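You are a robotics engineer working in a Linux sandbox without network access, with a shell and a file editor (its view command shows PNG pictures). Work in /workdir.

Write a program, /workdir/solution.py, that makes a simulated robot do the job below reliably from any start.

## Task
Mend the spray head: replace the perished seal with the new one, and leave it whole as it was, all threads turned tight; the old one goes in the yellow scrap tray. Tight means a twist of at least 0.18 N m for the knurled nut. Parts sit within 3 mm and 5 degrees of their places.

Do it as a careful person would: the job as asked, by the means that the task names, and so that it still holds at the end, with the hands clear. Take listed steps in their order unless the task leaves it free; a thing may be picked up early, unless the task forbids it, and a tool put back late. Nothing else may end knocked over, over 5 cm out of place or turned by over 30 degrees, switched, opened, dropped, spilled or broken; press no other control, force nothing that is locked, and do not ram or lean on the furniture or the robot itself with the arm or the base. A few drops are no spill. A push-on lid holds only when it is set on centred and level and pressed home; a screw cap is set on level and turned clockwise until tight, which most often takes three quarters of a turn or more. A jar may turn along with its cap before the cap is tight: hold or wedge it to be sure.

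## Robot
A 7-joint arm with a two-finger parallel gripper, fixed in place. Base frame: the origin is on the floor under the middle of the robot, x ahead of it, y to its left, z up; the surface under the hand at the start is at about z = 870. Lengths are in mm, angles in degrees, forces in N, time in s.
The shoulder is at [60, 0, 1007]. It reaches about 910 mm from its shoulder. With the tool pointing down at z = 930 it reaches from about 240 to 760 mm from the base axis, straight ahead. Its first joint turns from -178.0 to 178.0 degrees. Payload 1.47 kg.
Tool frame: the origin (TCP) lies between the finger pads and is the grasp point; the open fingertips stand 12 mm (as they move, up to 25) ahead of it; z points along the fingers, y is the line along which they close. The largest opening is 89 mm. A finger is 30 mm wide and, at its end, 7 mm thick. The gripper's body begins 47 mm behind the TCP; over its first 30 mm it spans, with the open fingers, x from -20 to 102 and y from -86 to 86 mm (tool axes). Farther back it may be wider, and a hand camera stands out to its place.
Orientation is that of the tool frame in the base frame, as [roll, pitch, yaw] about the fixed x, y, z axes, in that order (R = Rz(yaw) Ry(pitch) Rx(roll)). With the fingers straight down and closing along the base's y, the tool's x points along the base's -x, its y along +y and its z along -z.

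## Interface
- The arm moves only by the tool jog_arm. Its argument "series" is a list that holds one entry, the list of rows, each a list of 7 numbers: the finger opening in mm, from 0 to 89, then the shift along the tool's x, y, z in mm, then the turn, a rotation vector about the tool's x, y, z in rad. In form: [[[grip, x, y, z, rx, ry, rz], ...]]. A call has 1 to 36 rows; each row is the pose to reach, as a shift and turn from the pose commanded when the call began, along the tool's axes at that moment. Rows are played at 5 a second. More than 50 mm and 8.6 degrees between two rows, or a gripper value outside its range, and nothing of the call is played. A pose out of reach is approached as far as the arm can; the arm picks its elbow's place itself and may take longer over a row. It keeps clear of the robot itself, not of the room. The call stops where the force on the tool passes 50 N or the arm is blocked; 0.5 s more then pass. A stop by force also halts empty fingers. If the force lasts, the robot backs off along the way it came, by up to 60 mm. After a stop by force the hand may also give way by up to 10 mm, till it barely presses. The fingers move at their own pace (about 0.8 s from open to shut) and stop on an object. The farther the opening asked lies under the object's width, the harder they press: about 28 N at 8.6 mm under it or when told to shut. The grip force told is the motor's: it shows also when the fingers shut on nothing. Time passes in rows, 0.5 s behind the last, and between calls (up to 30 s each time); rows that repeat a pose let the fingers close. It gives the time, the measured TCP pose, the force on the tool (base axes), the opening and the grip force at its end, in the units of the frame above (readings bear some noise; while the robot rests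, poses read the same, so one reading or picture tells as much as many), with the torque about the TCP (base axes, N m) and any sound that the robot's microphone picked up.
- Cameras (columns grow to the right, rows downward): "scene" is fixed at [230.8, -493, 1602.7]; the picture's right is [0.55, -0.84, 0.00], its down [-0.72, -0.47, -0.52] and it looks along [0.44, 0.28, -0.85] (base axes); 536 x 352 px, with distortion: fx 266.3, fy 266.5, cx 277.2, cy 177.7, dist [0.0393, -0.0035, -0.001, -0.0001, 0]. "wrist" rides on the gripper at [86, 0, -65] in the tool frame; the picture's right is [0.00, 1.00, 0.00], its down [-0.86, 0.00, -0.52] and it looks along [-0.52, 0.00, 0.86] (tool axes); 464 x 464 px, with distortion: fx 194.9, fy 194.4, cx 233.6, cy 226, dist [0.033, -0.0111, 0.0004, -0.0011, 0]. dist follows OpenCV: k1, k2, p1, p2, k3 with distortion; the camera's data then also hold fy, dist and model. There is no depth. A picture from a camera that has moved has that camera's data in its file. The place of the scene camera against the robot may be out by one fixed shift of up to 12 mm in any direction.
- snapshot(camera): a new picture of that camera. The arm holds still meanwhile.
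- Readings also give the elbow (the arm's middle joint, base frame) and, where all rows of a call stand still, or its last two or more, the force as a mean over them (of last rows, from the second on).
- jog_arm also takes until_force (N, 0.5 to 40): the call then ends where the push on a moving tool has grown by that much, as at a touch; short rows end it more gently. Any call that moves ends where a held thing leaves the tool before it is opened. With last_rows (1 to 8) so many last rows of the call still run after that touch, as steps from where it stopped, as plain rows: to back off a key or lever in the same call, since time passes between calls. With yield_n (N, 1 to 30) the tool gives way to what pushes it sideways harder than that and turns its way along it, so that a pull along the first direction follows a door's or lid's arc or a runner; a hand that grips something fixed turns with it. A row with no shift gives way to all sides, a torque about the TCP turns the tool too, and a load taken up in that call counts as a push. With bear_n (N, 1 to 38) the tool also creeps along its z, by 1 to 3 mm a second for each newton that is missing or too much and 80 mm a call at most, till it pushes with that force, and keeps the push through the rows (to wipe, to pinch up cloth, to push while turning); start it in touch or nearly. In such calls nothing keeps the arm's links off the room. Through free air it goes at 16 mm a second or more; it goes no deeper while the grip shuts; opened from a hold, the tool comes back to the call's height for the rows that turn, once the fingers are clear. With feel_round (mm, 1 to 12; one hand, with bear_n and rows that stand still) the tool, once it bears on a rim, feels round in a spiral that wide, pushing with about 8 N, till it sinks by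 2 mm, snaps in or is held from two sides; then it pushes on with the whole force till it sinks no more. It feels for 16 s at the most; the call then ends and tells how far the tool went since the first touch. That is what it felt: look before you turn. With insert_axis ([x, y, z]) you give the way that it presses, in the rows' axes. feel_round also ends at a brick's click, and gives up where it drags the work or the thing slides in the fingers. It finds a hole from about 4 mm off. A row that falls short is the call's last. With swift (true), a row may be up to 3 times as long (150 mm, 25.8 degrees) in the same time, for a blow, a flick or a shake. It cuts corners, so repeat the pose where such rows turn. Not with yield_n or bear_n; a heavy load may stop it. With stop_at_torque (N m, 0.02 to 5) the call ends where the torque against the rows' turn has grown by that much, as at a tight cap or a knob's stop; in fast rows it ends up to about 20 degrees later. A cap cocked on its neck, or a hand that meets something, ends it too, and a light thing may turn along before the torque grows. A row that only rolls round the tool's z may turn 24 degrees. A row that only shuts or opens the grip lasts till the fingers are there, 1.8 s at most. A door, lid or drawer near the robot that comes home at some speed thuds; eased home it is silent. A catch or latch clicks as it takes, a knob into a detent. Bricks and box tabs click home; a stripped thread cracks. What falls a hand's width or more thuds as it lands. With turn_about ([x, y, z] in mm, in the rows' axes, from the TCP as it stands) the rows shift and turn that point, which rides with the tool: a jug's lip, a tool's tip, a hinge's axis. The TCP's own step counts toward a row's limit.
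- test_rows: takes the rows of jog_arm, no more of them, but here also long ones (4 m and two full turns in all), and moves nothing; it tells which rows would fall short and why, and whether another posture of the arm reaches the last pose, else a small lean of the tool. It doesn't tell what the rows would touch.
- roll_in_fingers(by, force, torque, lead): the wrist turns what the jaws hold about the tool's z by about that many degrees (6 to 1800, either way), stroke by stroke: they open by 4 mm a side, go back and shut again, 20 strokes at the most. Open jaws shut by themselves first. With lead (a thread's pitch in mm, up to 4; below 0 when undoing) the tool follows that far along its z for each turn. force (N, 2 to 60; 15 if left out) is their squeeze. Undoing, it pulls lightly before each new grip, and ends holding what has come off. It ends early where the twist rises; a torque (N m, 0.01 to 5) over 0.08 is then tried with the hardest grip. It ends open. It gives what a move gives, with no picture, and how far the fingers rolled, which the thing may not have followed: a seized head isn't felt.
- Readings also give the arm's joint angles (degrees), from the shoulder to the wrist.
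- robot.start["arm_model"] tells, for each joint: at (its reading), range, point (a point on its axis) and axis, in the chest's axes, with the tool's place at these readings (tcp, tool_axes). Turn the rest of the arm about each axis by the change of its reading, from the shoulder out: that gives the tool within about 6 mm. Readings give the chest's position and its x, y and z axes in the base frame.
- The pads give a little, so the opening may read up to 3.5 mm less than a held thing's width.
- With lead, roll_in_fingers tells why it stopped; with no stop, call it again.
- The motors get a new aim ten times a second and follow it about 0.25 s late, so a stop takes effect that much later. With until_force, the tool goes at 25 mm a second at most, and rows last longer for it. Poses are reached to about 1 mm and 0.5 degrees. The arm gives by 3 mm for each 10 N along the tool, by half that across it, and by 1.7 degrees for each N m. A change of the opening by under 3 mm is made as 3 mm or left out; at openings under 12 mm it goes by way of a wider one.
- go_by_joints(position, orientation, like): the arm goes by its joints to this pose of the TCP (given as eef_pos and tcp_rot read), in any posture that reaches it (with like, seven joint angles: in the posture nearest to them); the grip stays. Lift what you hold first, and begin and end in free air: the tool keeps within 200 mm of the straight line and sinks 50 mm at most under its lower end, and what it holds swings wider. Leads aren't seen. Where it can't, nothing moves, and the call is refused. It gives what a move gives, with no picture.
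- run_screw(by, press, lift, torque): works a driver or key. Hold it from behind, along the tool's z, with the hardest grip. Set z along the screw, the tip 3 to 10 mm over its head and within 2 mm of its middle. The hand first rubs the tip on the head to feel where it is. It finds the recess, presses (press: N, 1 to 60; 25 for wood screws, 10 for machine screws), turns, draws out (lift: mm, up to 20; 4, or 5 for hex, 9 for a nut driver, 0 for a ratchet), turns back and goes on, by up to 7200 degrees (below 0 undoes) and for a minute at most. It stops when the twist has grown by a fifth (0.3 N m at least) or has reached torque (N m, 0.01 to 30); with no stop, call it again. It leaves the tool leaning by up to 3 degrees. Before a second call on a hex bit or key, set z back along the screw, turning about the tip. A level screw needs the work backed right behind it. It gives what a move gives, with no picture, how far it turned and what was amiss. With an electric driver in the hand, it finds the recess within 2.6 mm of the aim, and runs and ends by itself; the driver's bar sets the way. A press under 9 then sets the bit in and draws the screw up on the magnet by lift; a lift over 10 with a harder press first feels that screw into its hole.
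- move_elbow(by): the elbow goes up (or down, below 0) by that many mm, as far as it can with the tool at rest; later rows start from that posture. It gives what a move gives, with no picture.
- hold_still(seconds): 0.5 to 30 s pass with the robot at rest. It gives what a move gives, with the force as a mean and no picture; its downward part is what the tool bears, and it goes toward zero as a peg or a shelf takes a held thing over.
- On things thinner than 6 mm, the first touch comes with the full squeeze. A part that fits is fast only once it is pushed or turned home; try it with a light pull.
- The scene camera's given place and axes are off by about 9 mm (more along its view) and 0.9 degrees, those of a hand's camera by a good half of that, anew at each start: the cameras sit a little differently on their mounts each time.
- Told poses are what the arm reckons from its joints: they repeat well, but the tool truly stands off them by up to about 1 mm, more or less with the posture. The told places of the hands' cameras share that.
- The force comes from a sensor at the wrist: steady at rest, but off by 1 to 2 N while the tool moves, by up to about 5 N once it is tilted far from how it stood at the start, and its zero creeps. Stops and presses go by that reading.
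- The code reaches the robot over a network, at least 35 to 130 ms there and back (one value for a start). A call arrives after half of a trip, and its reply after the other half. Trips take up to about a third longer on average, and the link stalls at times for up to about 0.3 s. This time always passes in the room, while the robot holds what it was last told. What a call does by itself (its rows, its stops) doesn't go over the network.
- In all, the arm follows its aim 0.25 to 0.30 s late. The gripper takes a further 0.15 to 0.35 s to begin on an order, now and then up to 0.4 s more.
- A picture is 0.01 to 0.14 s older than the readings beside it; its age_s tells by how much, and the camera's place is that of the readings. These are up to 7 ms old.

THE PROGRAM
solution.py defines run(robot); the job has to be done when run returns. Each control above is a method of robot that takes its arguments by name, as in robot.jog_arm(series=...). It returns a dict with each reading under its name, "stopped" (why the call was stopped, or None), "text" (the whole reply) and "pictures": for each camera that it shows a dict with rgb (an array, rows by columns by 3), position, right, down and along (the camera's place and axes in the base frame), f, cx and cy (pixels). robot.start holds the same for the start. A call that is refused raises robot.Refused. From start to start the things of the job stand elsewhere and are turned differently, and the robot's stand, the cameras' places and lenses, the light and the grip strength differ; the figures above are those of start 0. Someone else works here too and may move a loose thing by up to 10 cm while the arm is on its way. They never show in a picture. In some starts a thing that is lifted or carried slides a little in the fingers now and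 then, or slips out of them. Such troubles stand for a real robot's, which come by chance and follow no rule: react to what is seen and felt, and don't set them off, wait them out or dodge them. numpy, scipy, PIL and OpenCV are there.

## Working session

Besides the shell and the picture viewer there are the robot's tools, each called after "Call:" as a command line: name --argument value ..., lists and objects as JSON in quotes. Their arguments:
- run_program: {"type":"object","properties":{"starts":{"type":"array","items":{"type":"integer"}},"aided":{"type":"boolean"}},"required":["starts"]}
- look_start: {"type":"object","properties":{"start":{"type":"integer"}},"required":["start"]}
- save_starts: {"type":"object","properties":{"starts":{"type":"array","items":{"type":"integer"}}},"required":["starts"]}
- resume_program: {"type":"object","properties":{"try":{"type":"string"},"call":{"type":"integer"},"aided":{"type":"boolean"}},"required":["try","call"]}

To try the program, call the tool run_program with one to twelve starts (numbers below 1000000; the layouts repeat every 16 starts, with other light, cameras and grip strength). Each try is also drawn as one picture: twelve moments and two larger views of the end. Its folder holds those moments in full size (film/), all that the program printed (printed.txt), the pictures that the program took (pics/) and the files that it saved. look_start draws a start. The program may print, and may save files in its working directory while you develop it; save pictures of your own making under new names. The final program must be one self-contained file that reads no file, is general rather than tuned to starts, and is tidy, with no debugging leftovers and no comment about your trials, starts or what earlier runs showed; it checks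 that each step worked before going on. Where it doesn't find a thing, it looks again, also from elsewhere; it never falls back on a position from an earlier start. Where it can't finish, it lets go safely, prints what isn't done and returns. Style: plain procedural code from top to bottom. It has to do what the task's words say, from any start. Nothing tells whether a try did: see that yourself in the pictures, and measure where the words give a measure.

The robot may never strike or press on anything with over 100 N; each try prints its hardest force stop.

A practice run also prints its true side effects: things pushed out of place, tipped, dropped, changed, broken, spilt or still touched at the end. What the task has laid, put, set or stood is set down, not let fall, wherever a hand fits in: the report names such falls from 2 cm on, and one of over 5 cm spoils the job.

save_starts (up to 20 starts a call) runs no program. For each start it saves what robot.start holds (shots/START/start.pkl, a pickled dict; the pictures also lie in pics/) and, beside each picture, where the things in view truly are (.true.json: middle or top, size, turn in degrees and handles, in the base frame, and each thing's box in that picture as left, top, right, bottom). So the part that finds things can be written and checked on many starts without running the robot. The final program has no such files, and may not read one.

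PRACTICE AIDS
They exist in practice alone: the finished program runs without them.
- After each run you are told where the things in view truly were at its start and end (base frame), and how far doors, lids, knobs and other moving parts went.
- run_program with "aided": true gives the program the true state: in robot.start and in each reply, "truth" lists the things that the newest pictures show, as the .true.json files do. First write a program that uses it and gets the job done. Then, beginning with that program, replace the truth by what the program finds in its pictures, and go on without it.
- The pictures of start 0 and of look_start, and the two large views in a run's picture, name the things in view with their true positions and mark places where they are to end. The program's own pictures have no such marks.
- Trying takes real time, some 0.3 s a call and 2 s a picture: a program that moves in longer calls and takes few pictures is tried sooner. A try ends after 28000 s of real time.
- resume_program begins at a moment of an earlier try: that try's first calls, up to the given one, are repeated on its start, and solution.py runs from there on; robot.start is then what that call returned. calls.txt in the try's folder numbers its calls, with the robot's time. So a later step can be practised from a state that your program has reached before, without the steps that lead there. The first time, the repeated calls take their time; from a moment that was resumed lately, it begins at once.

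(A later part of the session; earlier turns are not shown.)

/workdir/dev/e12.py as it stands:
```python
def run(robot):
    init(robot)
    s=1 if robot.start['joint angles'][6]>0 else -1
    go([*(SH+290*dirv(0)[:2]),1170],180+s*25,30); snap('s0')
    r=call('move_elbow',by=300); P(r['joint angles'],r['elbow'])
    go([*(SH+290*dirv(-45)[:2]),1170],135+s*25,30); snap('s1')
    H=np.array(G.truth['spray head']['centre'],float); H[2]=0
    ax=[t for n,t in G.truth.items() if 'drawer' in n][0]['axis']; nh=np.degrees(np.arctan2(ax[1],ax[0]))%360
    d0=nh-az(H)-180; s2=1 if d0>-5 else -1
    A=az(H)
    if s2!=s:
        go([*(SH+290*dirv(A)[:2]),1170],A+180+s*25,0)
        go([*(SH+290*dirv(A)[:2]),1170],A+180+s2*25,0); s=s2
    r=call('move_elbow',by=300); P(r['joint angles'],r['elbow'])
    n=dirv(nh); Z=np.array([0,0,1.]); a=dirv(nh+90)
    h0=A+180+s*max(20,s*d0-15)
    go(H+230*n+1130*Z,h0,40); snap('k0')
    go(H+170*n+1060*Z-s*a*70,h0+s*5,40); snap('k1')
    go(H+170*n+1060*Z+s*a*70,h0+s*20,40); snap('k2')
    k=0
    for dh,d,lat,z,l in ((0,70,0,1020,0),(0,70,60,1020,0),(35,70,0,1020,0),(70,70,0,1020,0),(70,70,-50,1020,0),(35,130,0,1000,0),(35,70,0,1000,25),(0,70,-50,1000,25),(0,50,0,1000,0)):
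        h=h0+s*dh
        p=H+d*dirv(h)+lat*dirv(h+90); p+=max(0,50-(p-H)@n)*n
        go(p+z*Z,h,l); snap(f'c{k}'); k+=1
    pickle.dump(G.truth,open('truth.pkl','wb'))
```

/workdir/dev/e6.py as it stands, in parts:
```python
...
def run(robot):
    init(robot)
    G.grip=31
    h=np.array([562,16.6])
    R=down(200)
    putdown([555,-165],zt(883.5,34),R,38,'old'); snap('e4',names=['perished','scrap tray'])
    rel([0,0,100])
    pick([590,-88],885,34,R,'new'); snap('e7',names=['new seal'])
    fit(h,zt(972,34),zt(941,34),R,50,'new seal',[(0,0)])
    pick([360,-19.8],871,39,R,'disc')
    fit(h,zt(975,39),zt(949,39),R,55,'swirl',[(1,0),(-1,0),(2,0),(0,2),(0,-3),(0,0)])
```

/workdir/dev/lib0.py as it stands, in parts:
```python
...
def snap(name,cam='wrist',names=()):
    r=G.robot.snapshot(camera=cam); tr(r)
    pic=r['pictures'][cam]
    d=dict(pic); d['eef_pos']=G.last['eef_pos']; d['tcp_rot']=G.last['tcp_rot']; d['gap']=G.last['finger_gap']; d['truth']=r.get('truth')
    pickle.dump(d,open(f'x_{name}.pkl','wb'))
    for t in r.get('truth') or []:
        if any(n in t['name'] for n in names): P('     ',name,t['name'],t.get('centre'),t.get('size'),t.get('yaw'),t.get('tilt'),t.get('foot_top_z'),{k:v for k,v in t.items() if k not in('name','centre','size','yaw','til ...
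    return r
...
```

View /workdir/view/a.png

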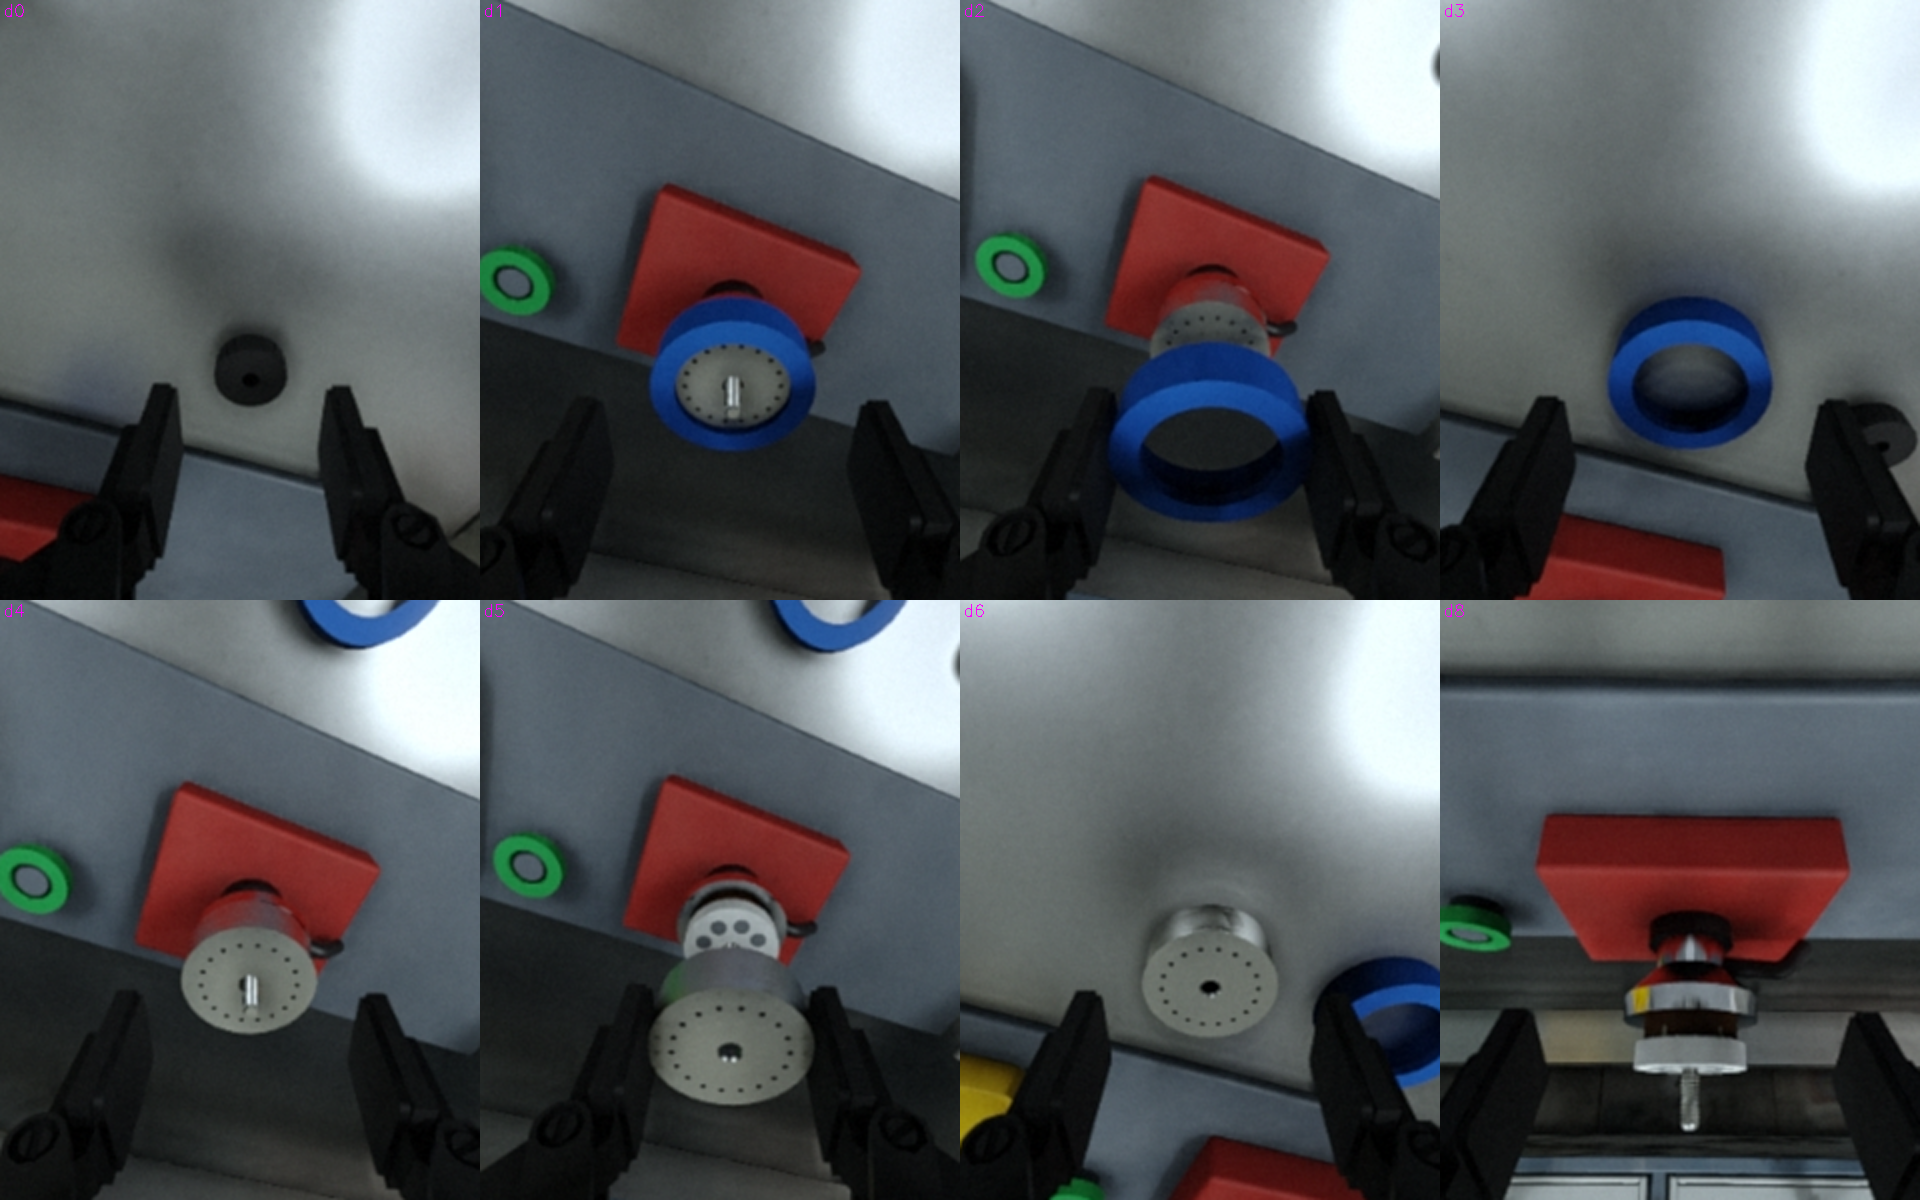

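View /workdir/view/b.png

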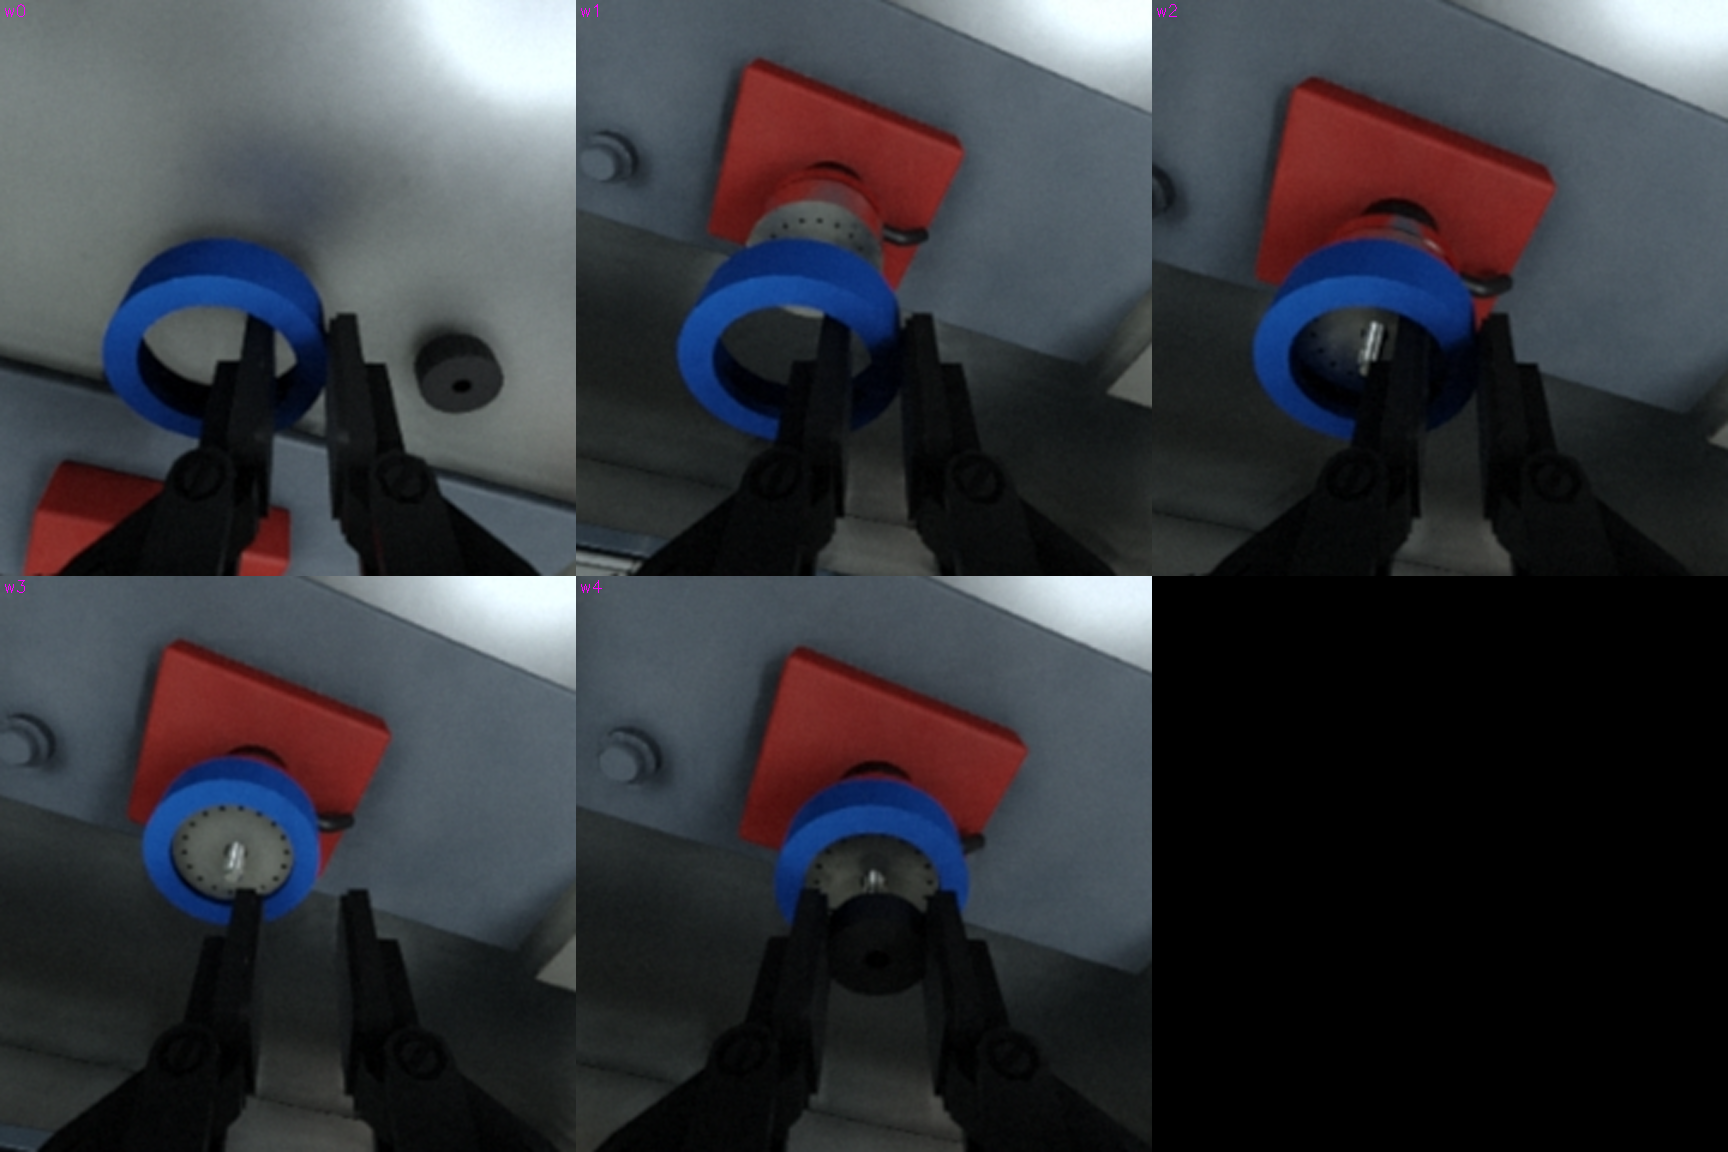

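```bash
mkdir -p /workdir/dev2 && cd /workdir && cat > dev2/vis0.py <<'E'
import numpy as np, cv2, pickle, glob
from types import SimpleNamespace as NS
from scipy.spatial.transform import Rotation as Rot
from scipy.optimize import least_squares
from scipy.ndimage import map_coordinates, gaussian_filter1d
np.set_printoptions(suppress=True,precision=2,linewidth=200)
S=NS(mount=np.zeros(6))
UP=np.array([0,0,1.])
def tip(g): return np.sqrt(55**2-(g/2-9)**2)-30.04
def load(f):
    d=pickle.load(open(f,'rb'))
    rgb=d['rgb'].astype(np.float32)
    px=rgb.reshape(-1,3); top=px.max(1); grey=px[(top>50)&(top<235)&(px.min(1)>0.65*top)]
    m=np.median(grey/grey.mean(1,keepdims=True),0); rgb=rgb/m.astype(np.float32)
    r,g,b=cv2.split(cv2.GaussianBlur(rgb,(0,0),0.6))
    f=dict(red=r-np.maximum(g,b),green=g-np.maximum(r,b),blue=b-np.maximum(r,g),yellow=np.minimum(r,g)-b,dark=-(r+g+b)/3,level=np.maximum(np.maximum(r,g),b))
    return NS(rgb=d['rgb'],f=f,eye=np.array(d['position']),axes=np.c_[d['right'],d['down'],d['along']],K=np.array([[d['f'],0,d['cx']],[0,d['fy'],d['cy']],[0,0,1]]),dist=np.array(d['dist']),
      p=np.array(d['eef_pos']),R=Rot.from_euler('xyz',d['tcp_rot'],degrees=True).as_matrix(),gap=d['gap'],truth={t['name']:t for t in d['truth'] or []},wb=m)
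def camera(v,mount=None):
    m=S.mount if mount is None else mount
    return v.eye+v.axes@m[:3], v.axes@Rot.from_rotvec(np.radians(m[3:6])).as_matrix()
def project(v,pts,mount=None):
    eye,R=camera(v,mount); q=(pts-eye)@R
    z=np.maximum(q[...,2],1); x=q[...,0]/z; y=q[...,1]/z; r2=np.minimum(x*x+y*y,4)
    k1,k2,p1,p2,k3=v.dist; s=1+r2*(k1+r2*(k2+r2*k3))
    return np.stack([v.K[0,0]*(x*s+2*p1*x*y+p2*(r2+2*x*x))+v.K[0,2], v.K[1,1]*(y*s+p1*(r2+2*y*y)+2*p2*x*y)+v.K[1,2]],-1)
def sample(img,uv): return map_coordinates(img,[uv[...,1],uv[...,0]],order=1,mode='nearest')
def circle(r,n,depth=0,sign=1,at=(0,0)):
    a=np.arange(n)*2*np.pi/n; c,s=np.cos(a),np.sin(a)
    return np.c_[at[0]+r*c,at[1]+r*s,sign*c,sign*s,np.full(n,depth)]
def box(l,w,depth,inset=7):
    out=[]
    for hx,hy,n in((l/2,w/2,(1,0)),(l/2,w/2,(-1,0)),(w/2,l/2,(0,1)),(w/2,l/2,(0,-1))):
        for t in np.linspace(-hy+inset,hy-inset,20): out.append([n[0]*hx-n[1]*t,n[1]*hx+n[0]*t,*n,depth])
    return np.array(out)
def visible(shape,top,R,eye,rho=0):
    p=np.c_[shape[:,:2],0*shape[:,0]]; n=np.c_[shape[:,2:4],0*shape[:,0]]
    e=(eye-top)@R
    facing=((e-p)*n).sum(1)>0
    p[:,2]-=facing*shape[:,4]
    t=np.cross(UP,n)
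    if rho:
        m=np.cross(t,e-p); m/=np.linalg.norm(m,axis=1,keepdims=True)
        p+=rho*(m-n+np.where(facing,1,-1)[:,None]*UP)
    return p,t
def hidden(v,uv):
    m=np.zeros((464,464),np.uint8); g=v.gap/2; z=tip(v.gap)
    for s in(1,-1):
        for pts in([[x,s*y,zz] for x in(-16,16) for y in(g-1,g+8) for zz in(z+1,z-8)],[[x,s*y,zz] for x in(-16,16) for y,zz in((g-1,z-7),(g+14,z-6),(g-1,z-42),(g+28,z-42))],[[x,s*y,zz] for x in(-20,20) for y,zz in((g,z-36),(g+28,z-36),(15,-55),(g+45,-50))]):
            cv2.fillConvexPoly(m,cv2.convexHull(project(v,v.p+np.array(pts)@v.R.T).astype(np.int32)),1)
    m[365:]=1; m[:3]=1; m[:,:3]=1; m[:,-3:]=1
    v.mask=m
    return sample(m.astype(np.float32),uv)>0.01
def edges(v,col,P,T,reach):
    u=project(v,P); d=project(v,P+T)-u; n=np.c_[-d[:,1],d[:,0]]; n/=np.linalg.norm(n,axis=1,keepdims=True)
    s=np.arange(-reach-1,reach+1.01,0.25)
    prof=sample(v.f[col],u[:,None]+s[:,None]*n[:,None])
    g=-gaussian_filter1d(prof,2.5,axis=1,order=1,mode='nearest')*4
    k=g[:,3:-3].argmax(1)+3; i=np.arange(len(k)); a,b,c=g[i,k-1],g[i,k],g[i,k+1]
    ok=(b>a)&(b>c)&(b>0.03*(sample(v.f['level'],u)+20))&~hidden(v,u)
    off=s[k]+0.125*(a-c)/np.minimum(a-2*b+c,-1e-6)
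    return u+off[:,None]*n,n,ok
def rz(a): return Rot.from_euler('z',a,degrees=True).as_matrix()
E
cat > dev2/t1.py <<'E'
import sys; sys.path.insert(0,'dev2')
from vis0 import *
def shapes(d): return dict(ring=np.r_[circle(d[0],48,d[1]),circle(d[2],32,0,-1)],base=box(d[3],d[4],d[5]),seal=np.r_[circle(d[7],32,8),circle(d[8],16,0,-1)])
COL=dict(ring='blue',base='red',seal='green')
d0=np.array([29.5,18,20.75,100,84,22,2,17,9.5,900,0,0])
for st in (0,11,12,14):
    V=[load(f'runs/015_start{st}/x_{n}.pkl') for n in 'c0 c1 c2 c3 c4 c5 c6 c7 c8 k1 k2'.split()]
    T=pickle.load(open(f'runs/015_start{st}/truth.pkl','rb'))
    H=np.array(T['guard ring']['centre'][:2]); Z=np.array(T['new seal']['centre'][:2]); yaw=T['spray head']['yaw']
    S.mount=np.zeros(6)
    x=np.r_[np.zeros(6),H,yaw,Z,895,d0]
    def model(x,v,k):
        d=x[12:]; sh=shapes(d)[k]; R=rz(x[8]) if k=='base' else np.eye(3)
        top=dict(ring=np.r_[x[6:8],964],base=np.r_[x[6:8],d[9]]+R@[d[10],d[11],0],seal=x[9:12])[k]
        p,t=visible(sh,top,R,camera(v,x[:6])[0],d[6] if k=='base' else 0)
        return top+p@R.T,t@R.T
    for it,reach in enumerate((12,9,6,4,3,2,2)):
        obs=[]
        for v in V:
            for k in COL:
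                P,Tn=model(x,v,k); u,n,ok=edges(v,COL[k],P,Tn,reach if k!='seal' else min(reach,6))
                obs.append((v,k,u,n,ok))
        sig=np.r_[5,5,5,.6,.6,.6,[1e3]*6,np.full(12,1e-3 if it<4 else 5)]; x0=np.r_[np.zeros(6),x[6:12],d0]
        def res(x,split=False):
            r=[((project(v,model(x,v,k)[0],x[:6])-u)*n).sum(1)[ok] for v,k,u,n,ok in obs]
            return r if split else np.r_[np.concatenate(r),(x-x0)/sig*0.3]
        x=least_squares(res,x,loss='cauchy',f_scale=max(0.3,reach/6),max_nfev=12,x_scale=np.minimum(sig,1)).x; S.mount=x[:6]
    print(st,'wb',V[0].wb,'mount',x[:6],'head',x[6:8]-H,x[8]-yaw,'seal',x[9:11]-Z,x[11]); print('   dims',x[12:])
    r=res(x,True); print('   med',np.array([np.median(abs(a)) if len(a) else -1 for a in r]).reshape(-1,3).T)
    pickle.dump(x,open(f'dev2/cal{st}.pkl','wb'))
E
time python3 dev2/t1.py
```

```text
0 wb [1.02 1.   0.98] mount [-1.74  3.3   1.04  0.62  0.42  0.24] head [0.11 1.35] -0.1563668032876535 seal [0.64 1.36] 895.2741807710726
   dims [ 29.45  18.14  20.55  99.38  83.25  23.48   2.76  16.75   8.73 902.34   0.08  -0.09]
   med [[0.12 0.23 0.11 0.35 0.21 0.22 0.39 0.15 0.16 0.18 0.15]
 [0.08 0.17 0.06 0.13 0.07 0.22 0.12 0.19 0.2  0.22 0.12]
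 [0.24 0.25 0.18 0.28 0.36 0.25 0.44 0.35 0.24 0.33 0.38]]
11 wb [1.04 1.02 0.94] mount [-1.78  1.75  1.74  0.22 -0.2  -0.35] head [-0.24 -1.73] -0.12850077470244514 seal [-0.88 -1.65] 895.166679795809
   dims [ 29.67  17.81  20.46  99.93  83.82  23.53   2.94  17.1    7.76 902.33   0.03  -0.28]
   med [[ 0.21  0.18  0.22  0.24  0.22  0.23  0.26  0.15  0.15  0.22  0.22]
 [ 0.12  0.12  0.16  0.1   0.12  0.1   0.13  0.11  0.23  0.13  0.12]
 [-1.    0.26  0.41  0.62  0.49  0.45  0.42  0.51 -1.    0.44  0.59]]
12 wb [0.98 1.01 1.02] mount [ 1.23  4.04 -5.77  0.1   0.04  0.6 ] head [1.2  1.01] -0.07676823898799512 seal [1.92 0.14] 894.7396671053549
   dims [ 29.74  17.95  20.54  99.92  83.99  24.2    3.61  17.03   8.82 902.59   0.03  -0.22]
   med [[0.32 0.15 0.19 0.3  0.34 0.1  0.18 0.24 0.23 0.17 0.32]
 [0.15 0.12 0.08 0.15 0.1  0.17 0.11 0.13 0.14 0.18 0.24]
 [0.38 0.37 0.43 0.54 2.   0.19 0.29 0.38 0.27 0.38 0.34]]
14 wb [1.05 1.01 0.94] mount [ 2.88 -1.21 12.41 -0.31  0.22 -0.45] head [-0.05 -0.34] -0.11735436562224777 seal [-0.95 -0.17] 895.0179299539043
   dims [ 29.55  18.04  20.6   99.63  83.54  23.41   2.52  16.87   8.76 902.17   0.12  -0.19]
   med [[ 0.16  0.16  0.14  0.16  0.2   0.13  0.18  0.17  0.22  0.16  0.18]
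 [ 0.13  0.07  0.07  0.08  0.15  0.12  0.15  0.06  0.11  0.14  0.12]
 [ 0.21  0.28 -1.    0.18  0.21 -1.    0.31  0.43  0.16  0.23  0.35]]
real	1m22.656s
user	1m38.009s
sys	0m0.396s
```

```bash
cd /workdir && cat > dev2/t2.py <<'E'
import sys; sys.path.insert(0,'dev2')
from vis0 import *
import time
SH=dict(ring=np.r_[circle(29.6,48,18),circle(20.55,32,0,-1)],base=box(100,84,24))
COL=dict(ring='blue',base='red')
for st in (0,11,12,14):
    A={n:load(f'runs/015_start{st}/x_{n}.pkl') for n in 's0 s1 c0 c1 c2 c3 c4 c5 c6 c7 c8 k0 k1 k2'.split()}
    T=pickle.load(open(f'runs/015_start{st}/truth.pkl','rb'))
    H=np.array(T['guard ring']['centre'][:2]); yaw=T['spray head']['yaw']
    for sub in ('c0 c1 c2 c3 c4 c5 c6 c7 c8 k1 k2','c0 c1 c2 c3 c4 c5 c8','c8 c2 c3 c5','c8 c2 c3 c5 s0 s1','c8 c2 c3 c5 s0 s1 z','c8 c2 c3 c5 c7 s0 s1 z','c8 c5 c7 s0 s1 k0','c8 c3','c8'):
        t0=time.time()
        V=[A[n] for n in sub.split() if n!='z']
        S.mount=np.zeros(6)
        x=np.r_[np.zeros(6),H,yaw,964]
        def model(x,v,k):
            R=rz(x[8]) if k=='base' else np.eye(3)
            top=np.r_[x[6:8],x[9]-(61.8 if k=='base' else 0)]
            p,t=visible(SH[k],top,R,camera(v,x[:6])[0],3 if k=='base' else 0)
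            return top+p@R.T,t@R.T
        for it,reach in enumerate((12,9,6,4,3,2,2)):
            obs=[]
            for v in V:
                for k in COL:
                    P,Tn=model(x,v,k); u,n,ok=edges(v,COL[k],P,Tn,reach)
                    obs.append((v,k,u[ok],n[ok],P[ok]))
            x1=x.copy()
            sig=np.r_[5,5,5,.6,.6,.6,[1e3]*3,10 if 'z' in sub else 1e-3]; x0=np.r_[np.zeros(6),x[6:9],964]
            def res(x):
                R=rz(x[8]-x1[8]); c0=np.r_[x1[6:8],x1[9]]; c1=np.r_[x[6:8],x[9]]
                r=[((project(v,((P-c0)@R.T if k=='base' else P-c0)+c1,x[:6])-u)*n).sum(1) for v,k,u,n,P in obs]
                return np.r_[np.concatenate(r),(x-x0)/sig*0.5]
            x=least_squares(res,x,loss='cauchy',f_scale=max(0.4,reach/5),max_nfev=12,x_scale=np.minimum(sig,1)).x; S.mount=x[:6]
        v=A['c0']; e,R=camera(v); q=(v.p+v.R@[0,0,20]-e)@R
        if sub.endswith('k2'): q0=q
        print(st,f'{sub:36}','mount',x[:6],'head',x[6:8]-H,round(x[9],2),'tcp shift',v.R.T@R@(q-q0),round(time.time()-t0,1))
E
time python3 dev2/t2.py
```

```text
0 c0 c1 c2 c3 c4 c5 c6 c7 c8 k1 k2     mount [-2.02  2.89  0.17  0.59  0.46  0.24] head [-0.02  1.22] 964.0 tcp shift [0. 0. 0.] 0.6
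0 c0 c1 c2 c3 c4 c5 c8                 mount [-0.9   3.71 -0.02  0.87  0.31  0.46] head [0.16 1.63] 964.0 tcp shift [ 0.18 -0.71  0.16] 0.5
0 c8 c2 c3 c5                          mount [-1.06  3.95 -0.12  0.95  0.42  0.25] head [0.61 1.81] 964.0 tcp shift [ 0.21 -0.89  0.26] 0.3
0 c8 c2 c3 c5 s0 s1                    mount [-0.92  2.91  0.14  0.67  0.29  0.2 ] head [0.28 1.7 ] 964.0 tcp shift [-0.12 -0.78 -0.08] 0.4
0 c8 c2 c3 c5 s0 s1 z                  mount [-0.51  1.8   2.71  0.86  0.24  0.25] head [0.44 1.86] 960.65 tcp shift [-0.04 -1.07 -3.15] 0.3
0 c8 c2 c3 c5 c7 s0 s1 z               mount [-0.62  2.4   1.22  0.75  0.25  0.22] head [0.44 1.73] 962.42 tcp shift [-0.14 -1.   -1.4 ] 0.3
0 c8 c5 c7 s0 s1 k0                    mount [-1.9   3.41  0.23  0.75  0.28  0.26] head [-0.32  0.75] 964.0 tcp shift [ 0.23  0.25 -0.02] 0.3
0 c8 c3                                mount [-1.12  3.52 -0.15  0.82  0.42  0.25] head [0.54 1.78] 964.0 tcp shift [ 0.02 -0.82  0.26] 0.1
0 c8                                   mount [-0.    0.84 -1.51  0.82  0.4   0.16] head [-1.48  4.5 ] 964.0 tcp shift [-2.97 -1.95  0.04] 0.1
11 c0 c1 c2 c3 c4 c5 c6 c7 c8 k1 k2     mount [-1.8   1.61  1.55  0.23 -0.2  -0.34] head [-0.32 -1.74] 964.0 tcp shift [0. 0. 0.] 0.7
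11 c0 c1 c2 c3 c4 c5 c8                 mount [-1.61  1.72  1.62  0.27 -0.22 -0.26] head [-0.35 -1.7 ] 964.0 tcp shift [ 0.09 -0.1  -0.05] 0.4
11 c8 c2 c3 c5                          mount [-2.11  1.91  1.67  0.24 -0.07 -0.31] head [-0.1  -1.86] 964.0 tcp shift [0.31 0.07 0.04] 0.2
11 c8 c2 c3 c5 s0 s1                    mount [-1.53  1.83  1.68  0.25 -0.23 -0.34] head [-0.2  -1.74] 964.0 tcp shift [ 0.24 -0.2  -0.01] 0.3
11 c8 c2 c3 c5 s0 s1 z                  mount [-1.52  1.74  1.92  0.27 -0.23 -0.35] head [-0.17 -1.71] 963.67 tcp shift [ 0.25 -0.22 -0.3 ] 0.3
11 c8 c2 c3 c5 c7 s0 s1 z               mount [-1.51  1.85  1.53  0.23 -0.24 -0.34] head [-0.2  -1.74] 964.14 tcp shift [ 0.2  -0.21  0.14] 0.3
11 c8 c5 c7 s0 s1 k0                    mount [-1.74  1.61  1.65  0.21 -0.22 -0.34] head [-0.32 -1.91] 964.0 tcp shift [ 0.09 -0.01 -0.06] 0.3
11 c8 c3                                mount [-1.41  1.63  1.72  0.22 -0.24 -0.05] head [-0.36 -1.89] 964.0 tcp shift [ 0.15 -0.15 -0.11] 0.1
11 c8                                   mount [ 0.   -0.34  0.57  0.25 -0.21 -0.11] head [-2.44  0.19] 964.0 tcp shift [-2.19 -1.67 -0.2 ] 0.1
12 c0 c1 c2 c3 c4 c5 c6 c7 c8 k1 k2     mount [ 1.23  4.08 -5.98  0.14  0.04  0.62] head [1.13 1.03] 964.0 tcp shift [0. 0. 0.] 0.6
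12 c0 c1 c2 c3 c4 c5 c8                 mount [ 1.05  4.46 -5.82  0.21  0.07  0.6 ] head [1.1  0.99] 964.0 tcp shift [ 0.29  0.11 -0.05] 0.4
12 c8 c2 c3 c5                          mount [ 1.46  4.37 -5.73  0.21  0.04  0.65] head [1.28 1.2 ] 964.0 tcp shift [ 0.27 -0.21 -0.16] 0.4
12 c8 c2 c3 c5 s0 s1                    mount [ 1.31  4.44 -5.77  0.22  0.11  0.7 ] head [1.36 1.2 ] 964.0 tcp shift [ 0.28 -0.19 -0.12] 0.3
12 c8 c2 c3 c5 s0 s1 z                  mount [ 1.26  4.61 -6.15  0.19  0.11  0.69] head [1.33 1.17] 964.53 tcp shift [ 0.28 -0.15  0.35] 0.3
12 c8 c2 c3 c5 c7 s0 s1 z               mount [ 1.25  4.62 -6.27  0.19  0.11  0.68] head [1.36 1.17] 964.59 tcp shift [ 0.24 -0.16  0.45] 0.4
12 c8 c5 c7 s0 s1 k0                    mount [ 1.62  4.28 -5.84  0.19  0.09  0.67] head [1.57 1.38] 964.0 tcp shift [ 0.16 -0.48 -0.09] 0.3
12 c8 c3                                mount [ 0.06  4.96 -5.51  0.31  0.35  0.15] head [1.46 1.09] 964.0 tcp shift [ 0.74  0.29 -0.2 ] 0.2
12 c8                                   mount [ 0.    1.03 -7.89  0.37  0.36  0.15] head [-2.66  3.66] 964.0 tcp shift [-3.95  0.33 -0.29] 0.1
14 c0 c1 c2 c3 c4 c5 c6 c7 c8 k1 k2     mount [ 2.71 -1.25 12.13 -0.29  0.27 -0.42] head [-0.14 -0.39] 964.0 tcp shift [0. 0. 0.] 1.0
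14 c0 c1 c2 c3 c4 c5 c8                 mount [ 2.7  -0.67 12.1  -0.15  0.28 -0.43] head [-0.06 -0.36] 964.0 tcp shift [ 0.3  -0.03  0.12] 0.7
14 c8 c2 c3 c5                          mount [ 2.62 -0.51 12.   -0.11  0.32 -0.41] head [-0.03 -0.45] 964.0 tcp shift [0.33 0.   0.23] 0.4
14 c8 c2 c3 c5 s0 s1                    mount [ 3.09 -1.13 12.19 -0.27  0.18 -0.21] head [-0.27 -0.47] 964.0 tcp shift [ 0.1  -0.11 -0.02] 0.4
14 c8 c2 c3 c5 s0 s1 z                  mount [ 2.75 -2.38 14.98 -0.12  0.28 -0.4 ] head [-0.05 -0.42] 960.52 tcp shift [ 0.28 -0.04 -3.28] 0.3
14 c8 c2 c3 c5 c7 s0 s1 z               mount [ 3.01 -1.4  12.37 -0.28  0.2  -0.27] head [-0.23 -0.42] 963.66 tcp shift [-0.03 -0.09 -0.3 ] 0.3
14 c8 c5 c7 s0 s1 k0                    mount [ 1.59 -1.87 11.75 -0.4   0.24 -0.4 ] head [-1.22 -1.25] 964.0 tcp shift [-0.6   1.19  0.15] 0.3
14 c8 c3                                mount [ 3.6  -0.78 11.88 -0.16  0.11 -0.02] head [-0.19 -0.33] 964.0 tcp shift [ 0.09 -0.37  0.27] 0.1
14 c8                                   mount [-0.01 -0.77 11.78 -0.14  0.06  0.04] head [-2.16 -3.58] 964.0 tcp shift [0.01 3.35 0.33] 0.1
real	0m15.263s
user	0m21.195s
sys	0m0.300s
```

```bash
cd /workdir && ls runs/004_start2/*.pkl runs/009_start2/*.pkl runs/010_start2/*.pkl runs/011_start2/*.pkl runs/013_start2/*.pkl runs/014_start2/*.pkl | xargs -n20 echo | sed 's/runs\///g; s/_start2\/x//g'; cat > dev2/t3.py <<'E'
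import sys; sys.path.insert(0,'dev2')
from vis0 import *
SH=dict(ring=np.r_[circle(29.6,48,18),circle(20.55,32,0,-1)],base=box(100,84,24))
COL=dict(ring='blue',base='red')
V=[load(f'runs/004_start2/x_a{n}.pkl') for n in range(8)]
for v in V: print(v.p,Rot.from_matrix(v.R).as_euler('xyz',degrees=True))
H=np.array([563,17]);yaw=V[0].truth['spray head']['yaw']
x=np.r_[np.zeros(6),H,yaw,964]
def model(x,v,k):
    R=rz(x[8]) if k=='base' else np.eye(3)
    top=np.r_[x[6:8],x[9]-(61.8 if k=='base' else 0)]
    p,t=visible(SH[k],top,R,camera(v,x[:6])[0],3 if k=='base' else 0)
    return top+p@R.T,t@R.T
for it,reach in enumerate((12,9,6,4,3,2,2)):
    obs=[]
    for v in V:
        for k in COL:
            P,Tn=model(x,v,k); u,n,ok=edges(v,COL[k],P,Tn,reach)
            obs.append((v,k,u[ok],n[ok],P[ok]))
    x1=x.copy()
    sig=np.r_[5,5,5,.6,.6,.6,[1e3]*3,1e-3]; x0=np.r_[np.zeros(6),x[6:9],964]
    def res(x):
        R=rz(x[8]-x1[8]); c0=np.r_[x1[6:8],x1[9]]; c1=np.r_[x[6:8],x[9]]
        r=[((project(v,((P-c0)@R.T if k=='base' else P-c0)+c1,x[:6])-u)*n).sum(1) for v,k,u,n,P in obs]
        return np.r_[np.concatenate(r),(x-x0)/sig*0.5]
    x=least_squares(res,x,loss='cauchy',f_scale=max(0.4,reach/5),max_nfev=12,x_scale=np.minimum(sig,1)).x; S.mount=x[:6]
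print(x,np.median(abs(res(x)))); pickle.dump(x,open('dev2/cal2.pkl','wb'))
ims=[]
for f,name,z in(('007_start2/x_d6','spray plate',890),('007_start2/x_d4','spray plate',960),('008_start2/x_e1','swirl disc',878),('008_start2/x_e0','swirl disc',None),('007_start2/x_d0','knurled nut',887),('008_start2/x_e3','perished seal',None)):
    v=load(f'runs/{f}.pkl'); t=v.truth[name]; c=np.array(t['centre'],float); c[2]=z or t['foot_top_z'][1]; print(t)
    g=np.arange(-30,30,0.1); X,Y=np.meshgrid(g,g); P=c+np.stack([X,Y,0*X],-1); uv=project(v,P).astype(np.float32)
    im=cv2.remap(v.rgb,uv[...,0],uv[...,1],cv2.INTER_CUBIC)
    for r in (50,100,150,200,250): cv2.circle(im,(300,300),r,(255,0,255),1)
    ims.append(im)
cv2.imwrite('view/a.png',np.vstack([np.hstack(ims[:3]),np.hstack(ims[3:])])[...,::-1])
E
python3 dev2/t3.py
```

```text
004_a0.pkl 004_a1.pkl 004_a1s.pkl 004_a2.pkl 004_a3.pkl 004_a3s.pkl 004_a4.pkl 004_a5.pkl 004_a6.pkl 004_a7.pkl 004_g0.pkl 004_g15.pkl 004_g30.pkl 004_g60.pkl 009_e4.pkl 009_e7.pkl 009_innew seal.pkl 009_inswirl.pkl 009_postnew
seal.pkl 009_postswirl.pkl 009_prenew seal.pkl 009_preswirl.pkl 010_inguard.pkl 010_inknurled.pkl 010_inplate.pkl 010_postguard.pkl 010_postplate.pkl 010_preguard.pkl 010_preknurled.pkl 010_preplate.pkl 011_r0.pkl 011_r1.pkl 011_r2.pkl 011_r3.pkl 011_r4.pkl 011_r5.pkl 011_r6.pkl
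013_n.pkl 013_n0.pkl 013_n1.pkl 013_n16.pkl 013_n2.pkl 013_n24.pkl 013_n3.pkl 013_n32.pkl 013_n4.pkl 013_n40.pkl 013_n47.pkl 013_n5.pkl 013_n6.pkl 013_n7.pkl 013_n8.pkl 013_n9.pkl 014_n.pklTraceback (most recent call last):
  File "/workdir/dev2/t3.py", line 5, in <module>
    V=[load(f'runs/004_start2/x_a{n}.pkl') for n in range(8)]
       ~~~~^^^^^^^^^^^^^^^^^^^^^^^^^^^^^^^
  File "/workdir/dev2/vis0.py", line 18, in load
    p=np.array(d['eef_pos']),R=Rot.from_euler('xyz',d['tcp_rot'],degrees=True).as_matrix(),gap=d['gap'],truth={t['name']:t for t in d['truth'] or []},wb=m)
                                                                                                               ~^^^^^^^^
TypeError: string indices must be integers, not 'str'
```

View /workdir/view/a.png

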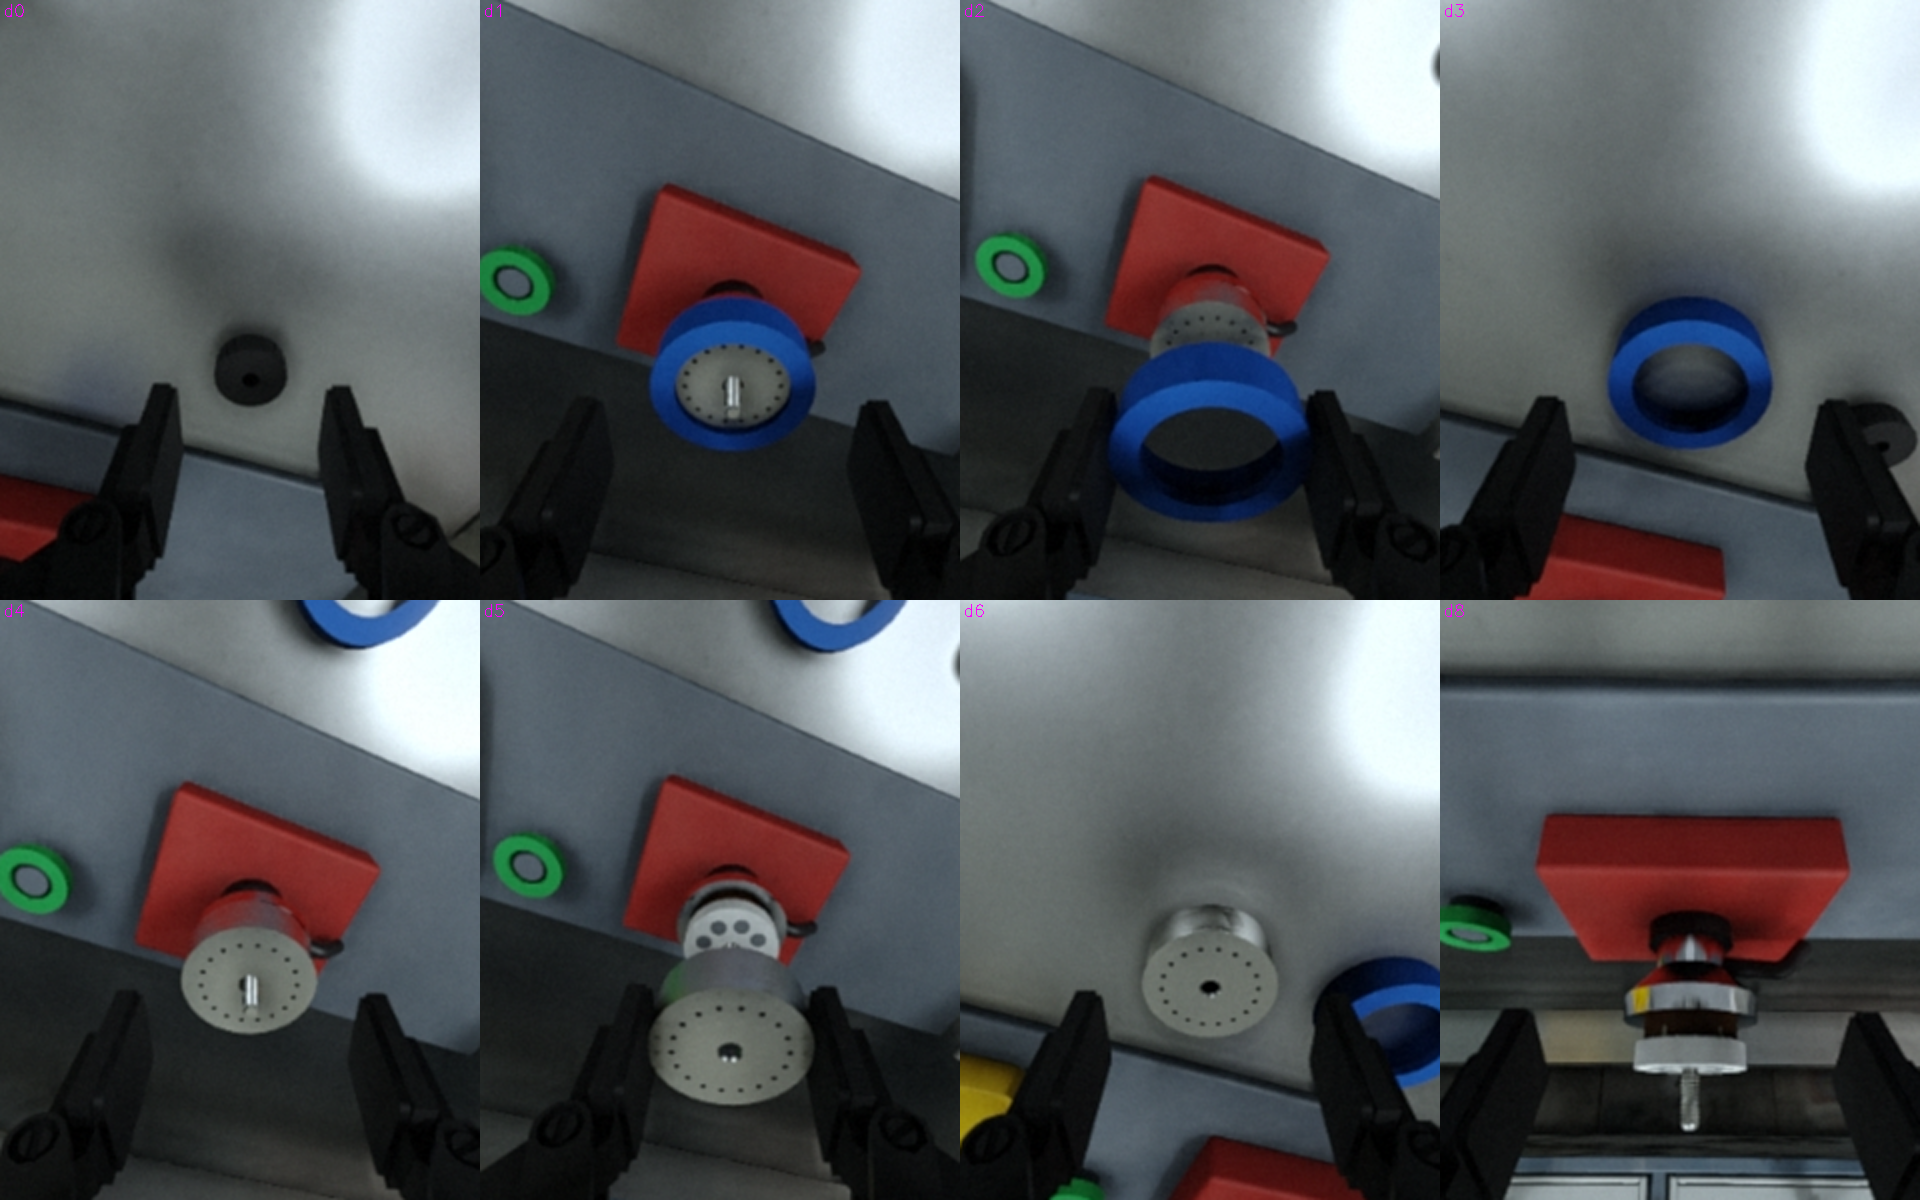

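```bash
cd /workdir && sed -i "s/truth={t\['name'\]:t for t in d\['truth'\] or \[\]}/truth=d['truth'] if isinstance(d['truth'],dict) else {t['name']:t for t in d['truth'] or []}/" dev2/vis0.py && python3 dev2/t3.py
```

```text
[ 503.    15.3 1130.6] [180.   -0.1 179.8]
[ 553.1   16.1 1030.2] [-179.9   -0.1 -179.7]
[ 562.9   17.1 1004. ] [-179.9    0.2  179.9]
[502.7  15.8 980.5] [-179.9   35.2  179.7]
[580.  -88.8 939.2] [-179.6    0.1 -179.9]
[540.2 -87.2 925.1] [179.8  35.2 179.8]
[ 329.9  330.6 1102.3] [179.8  19.8 179.9]
[ 340.6  348.1 1082.4] [179.9  19.8 179.9]
[  1.27   1.67  -7.42  -0.06  -0.17  -0.68 564.3   17.85 -90.52 964.  ] 0.28256240628213003
{'name': 'spray plate', 'centre': [421.0, -71.0, 880.0], 'size': [49.0, 49.0, 20.0], 'yaw': -89.0, 'tilt': 0, 'foot_top_z': [870.0, 889.0]}
{'name': 'spray plate', 'centre': [562.0, 16.0, 950.0], 'size': [49.0, 49.0, 20.0], 'yaw': -89.0, 'tilt': 0, 'foot_top_z': [940.0, 960.0]}
{'name': 'swirl disc', 'centre': [360.0, -20.0, 874.0], 'size': [39.0, 39.0, 8.0], 'yaw': -88.0, 'tilt': 0, 'foot_top_z': [870.0, 878.0]}
{'name': 'swirl disc', 'centre': [562.0, 17.0, 991.0], 'size': [39.0, 39.0, 8.0], 'yaw': -88.0, 'tilt': 0, 'foot_top_z': [987.0, 995.0]}
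{'name': 'knurled nut', 'centre': [421.0, 90.0, 878.0], 'size': [27.0, 27.0, 17.0], 'yaw': 95.0, 'tilt': 0, 'foot_top_z': [870.0, 887.0]}
{'name': 'perished seal', 'centre': [563.0, 18.0, 983.0], 'size': [34.0, 34.0, 8.0], 'yaw': -90.0, 'tilt': 0, 'foot_top_z': [979.0, 987.0]}
```

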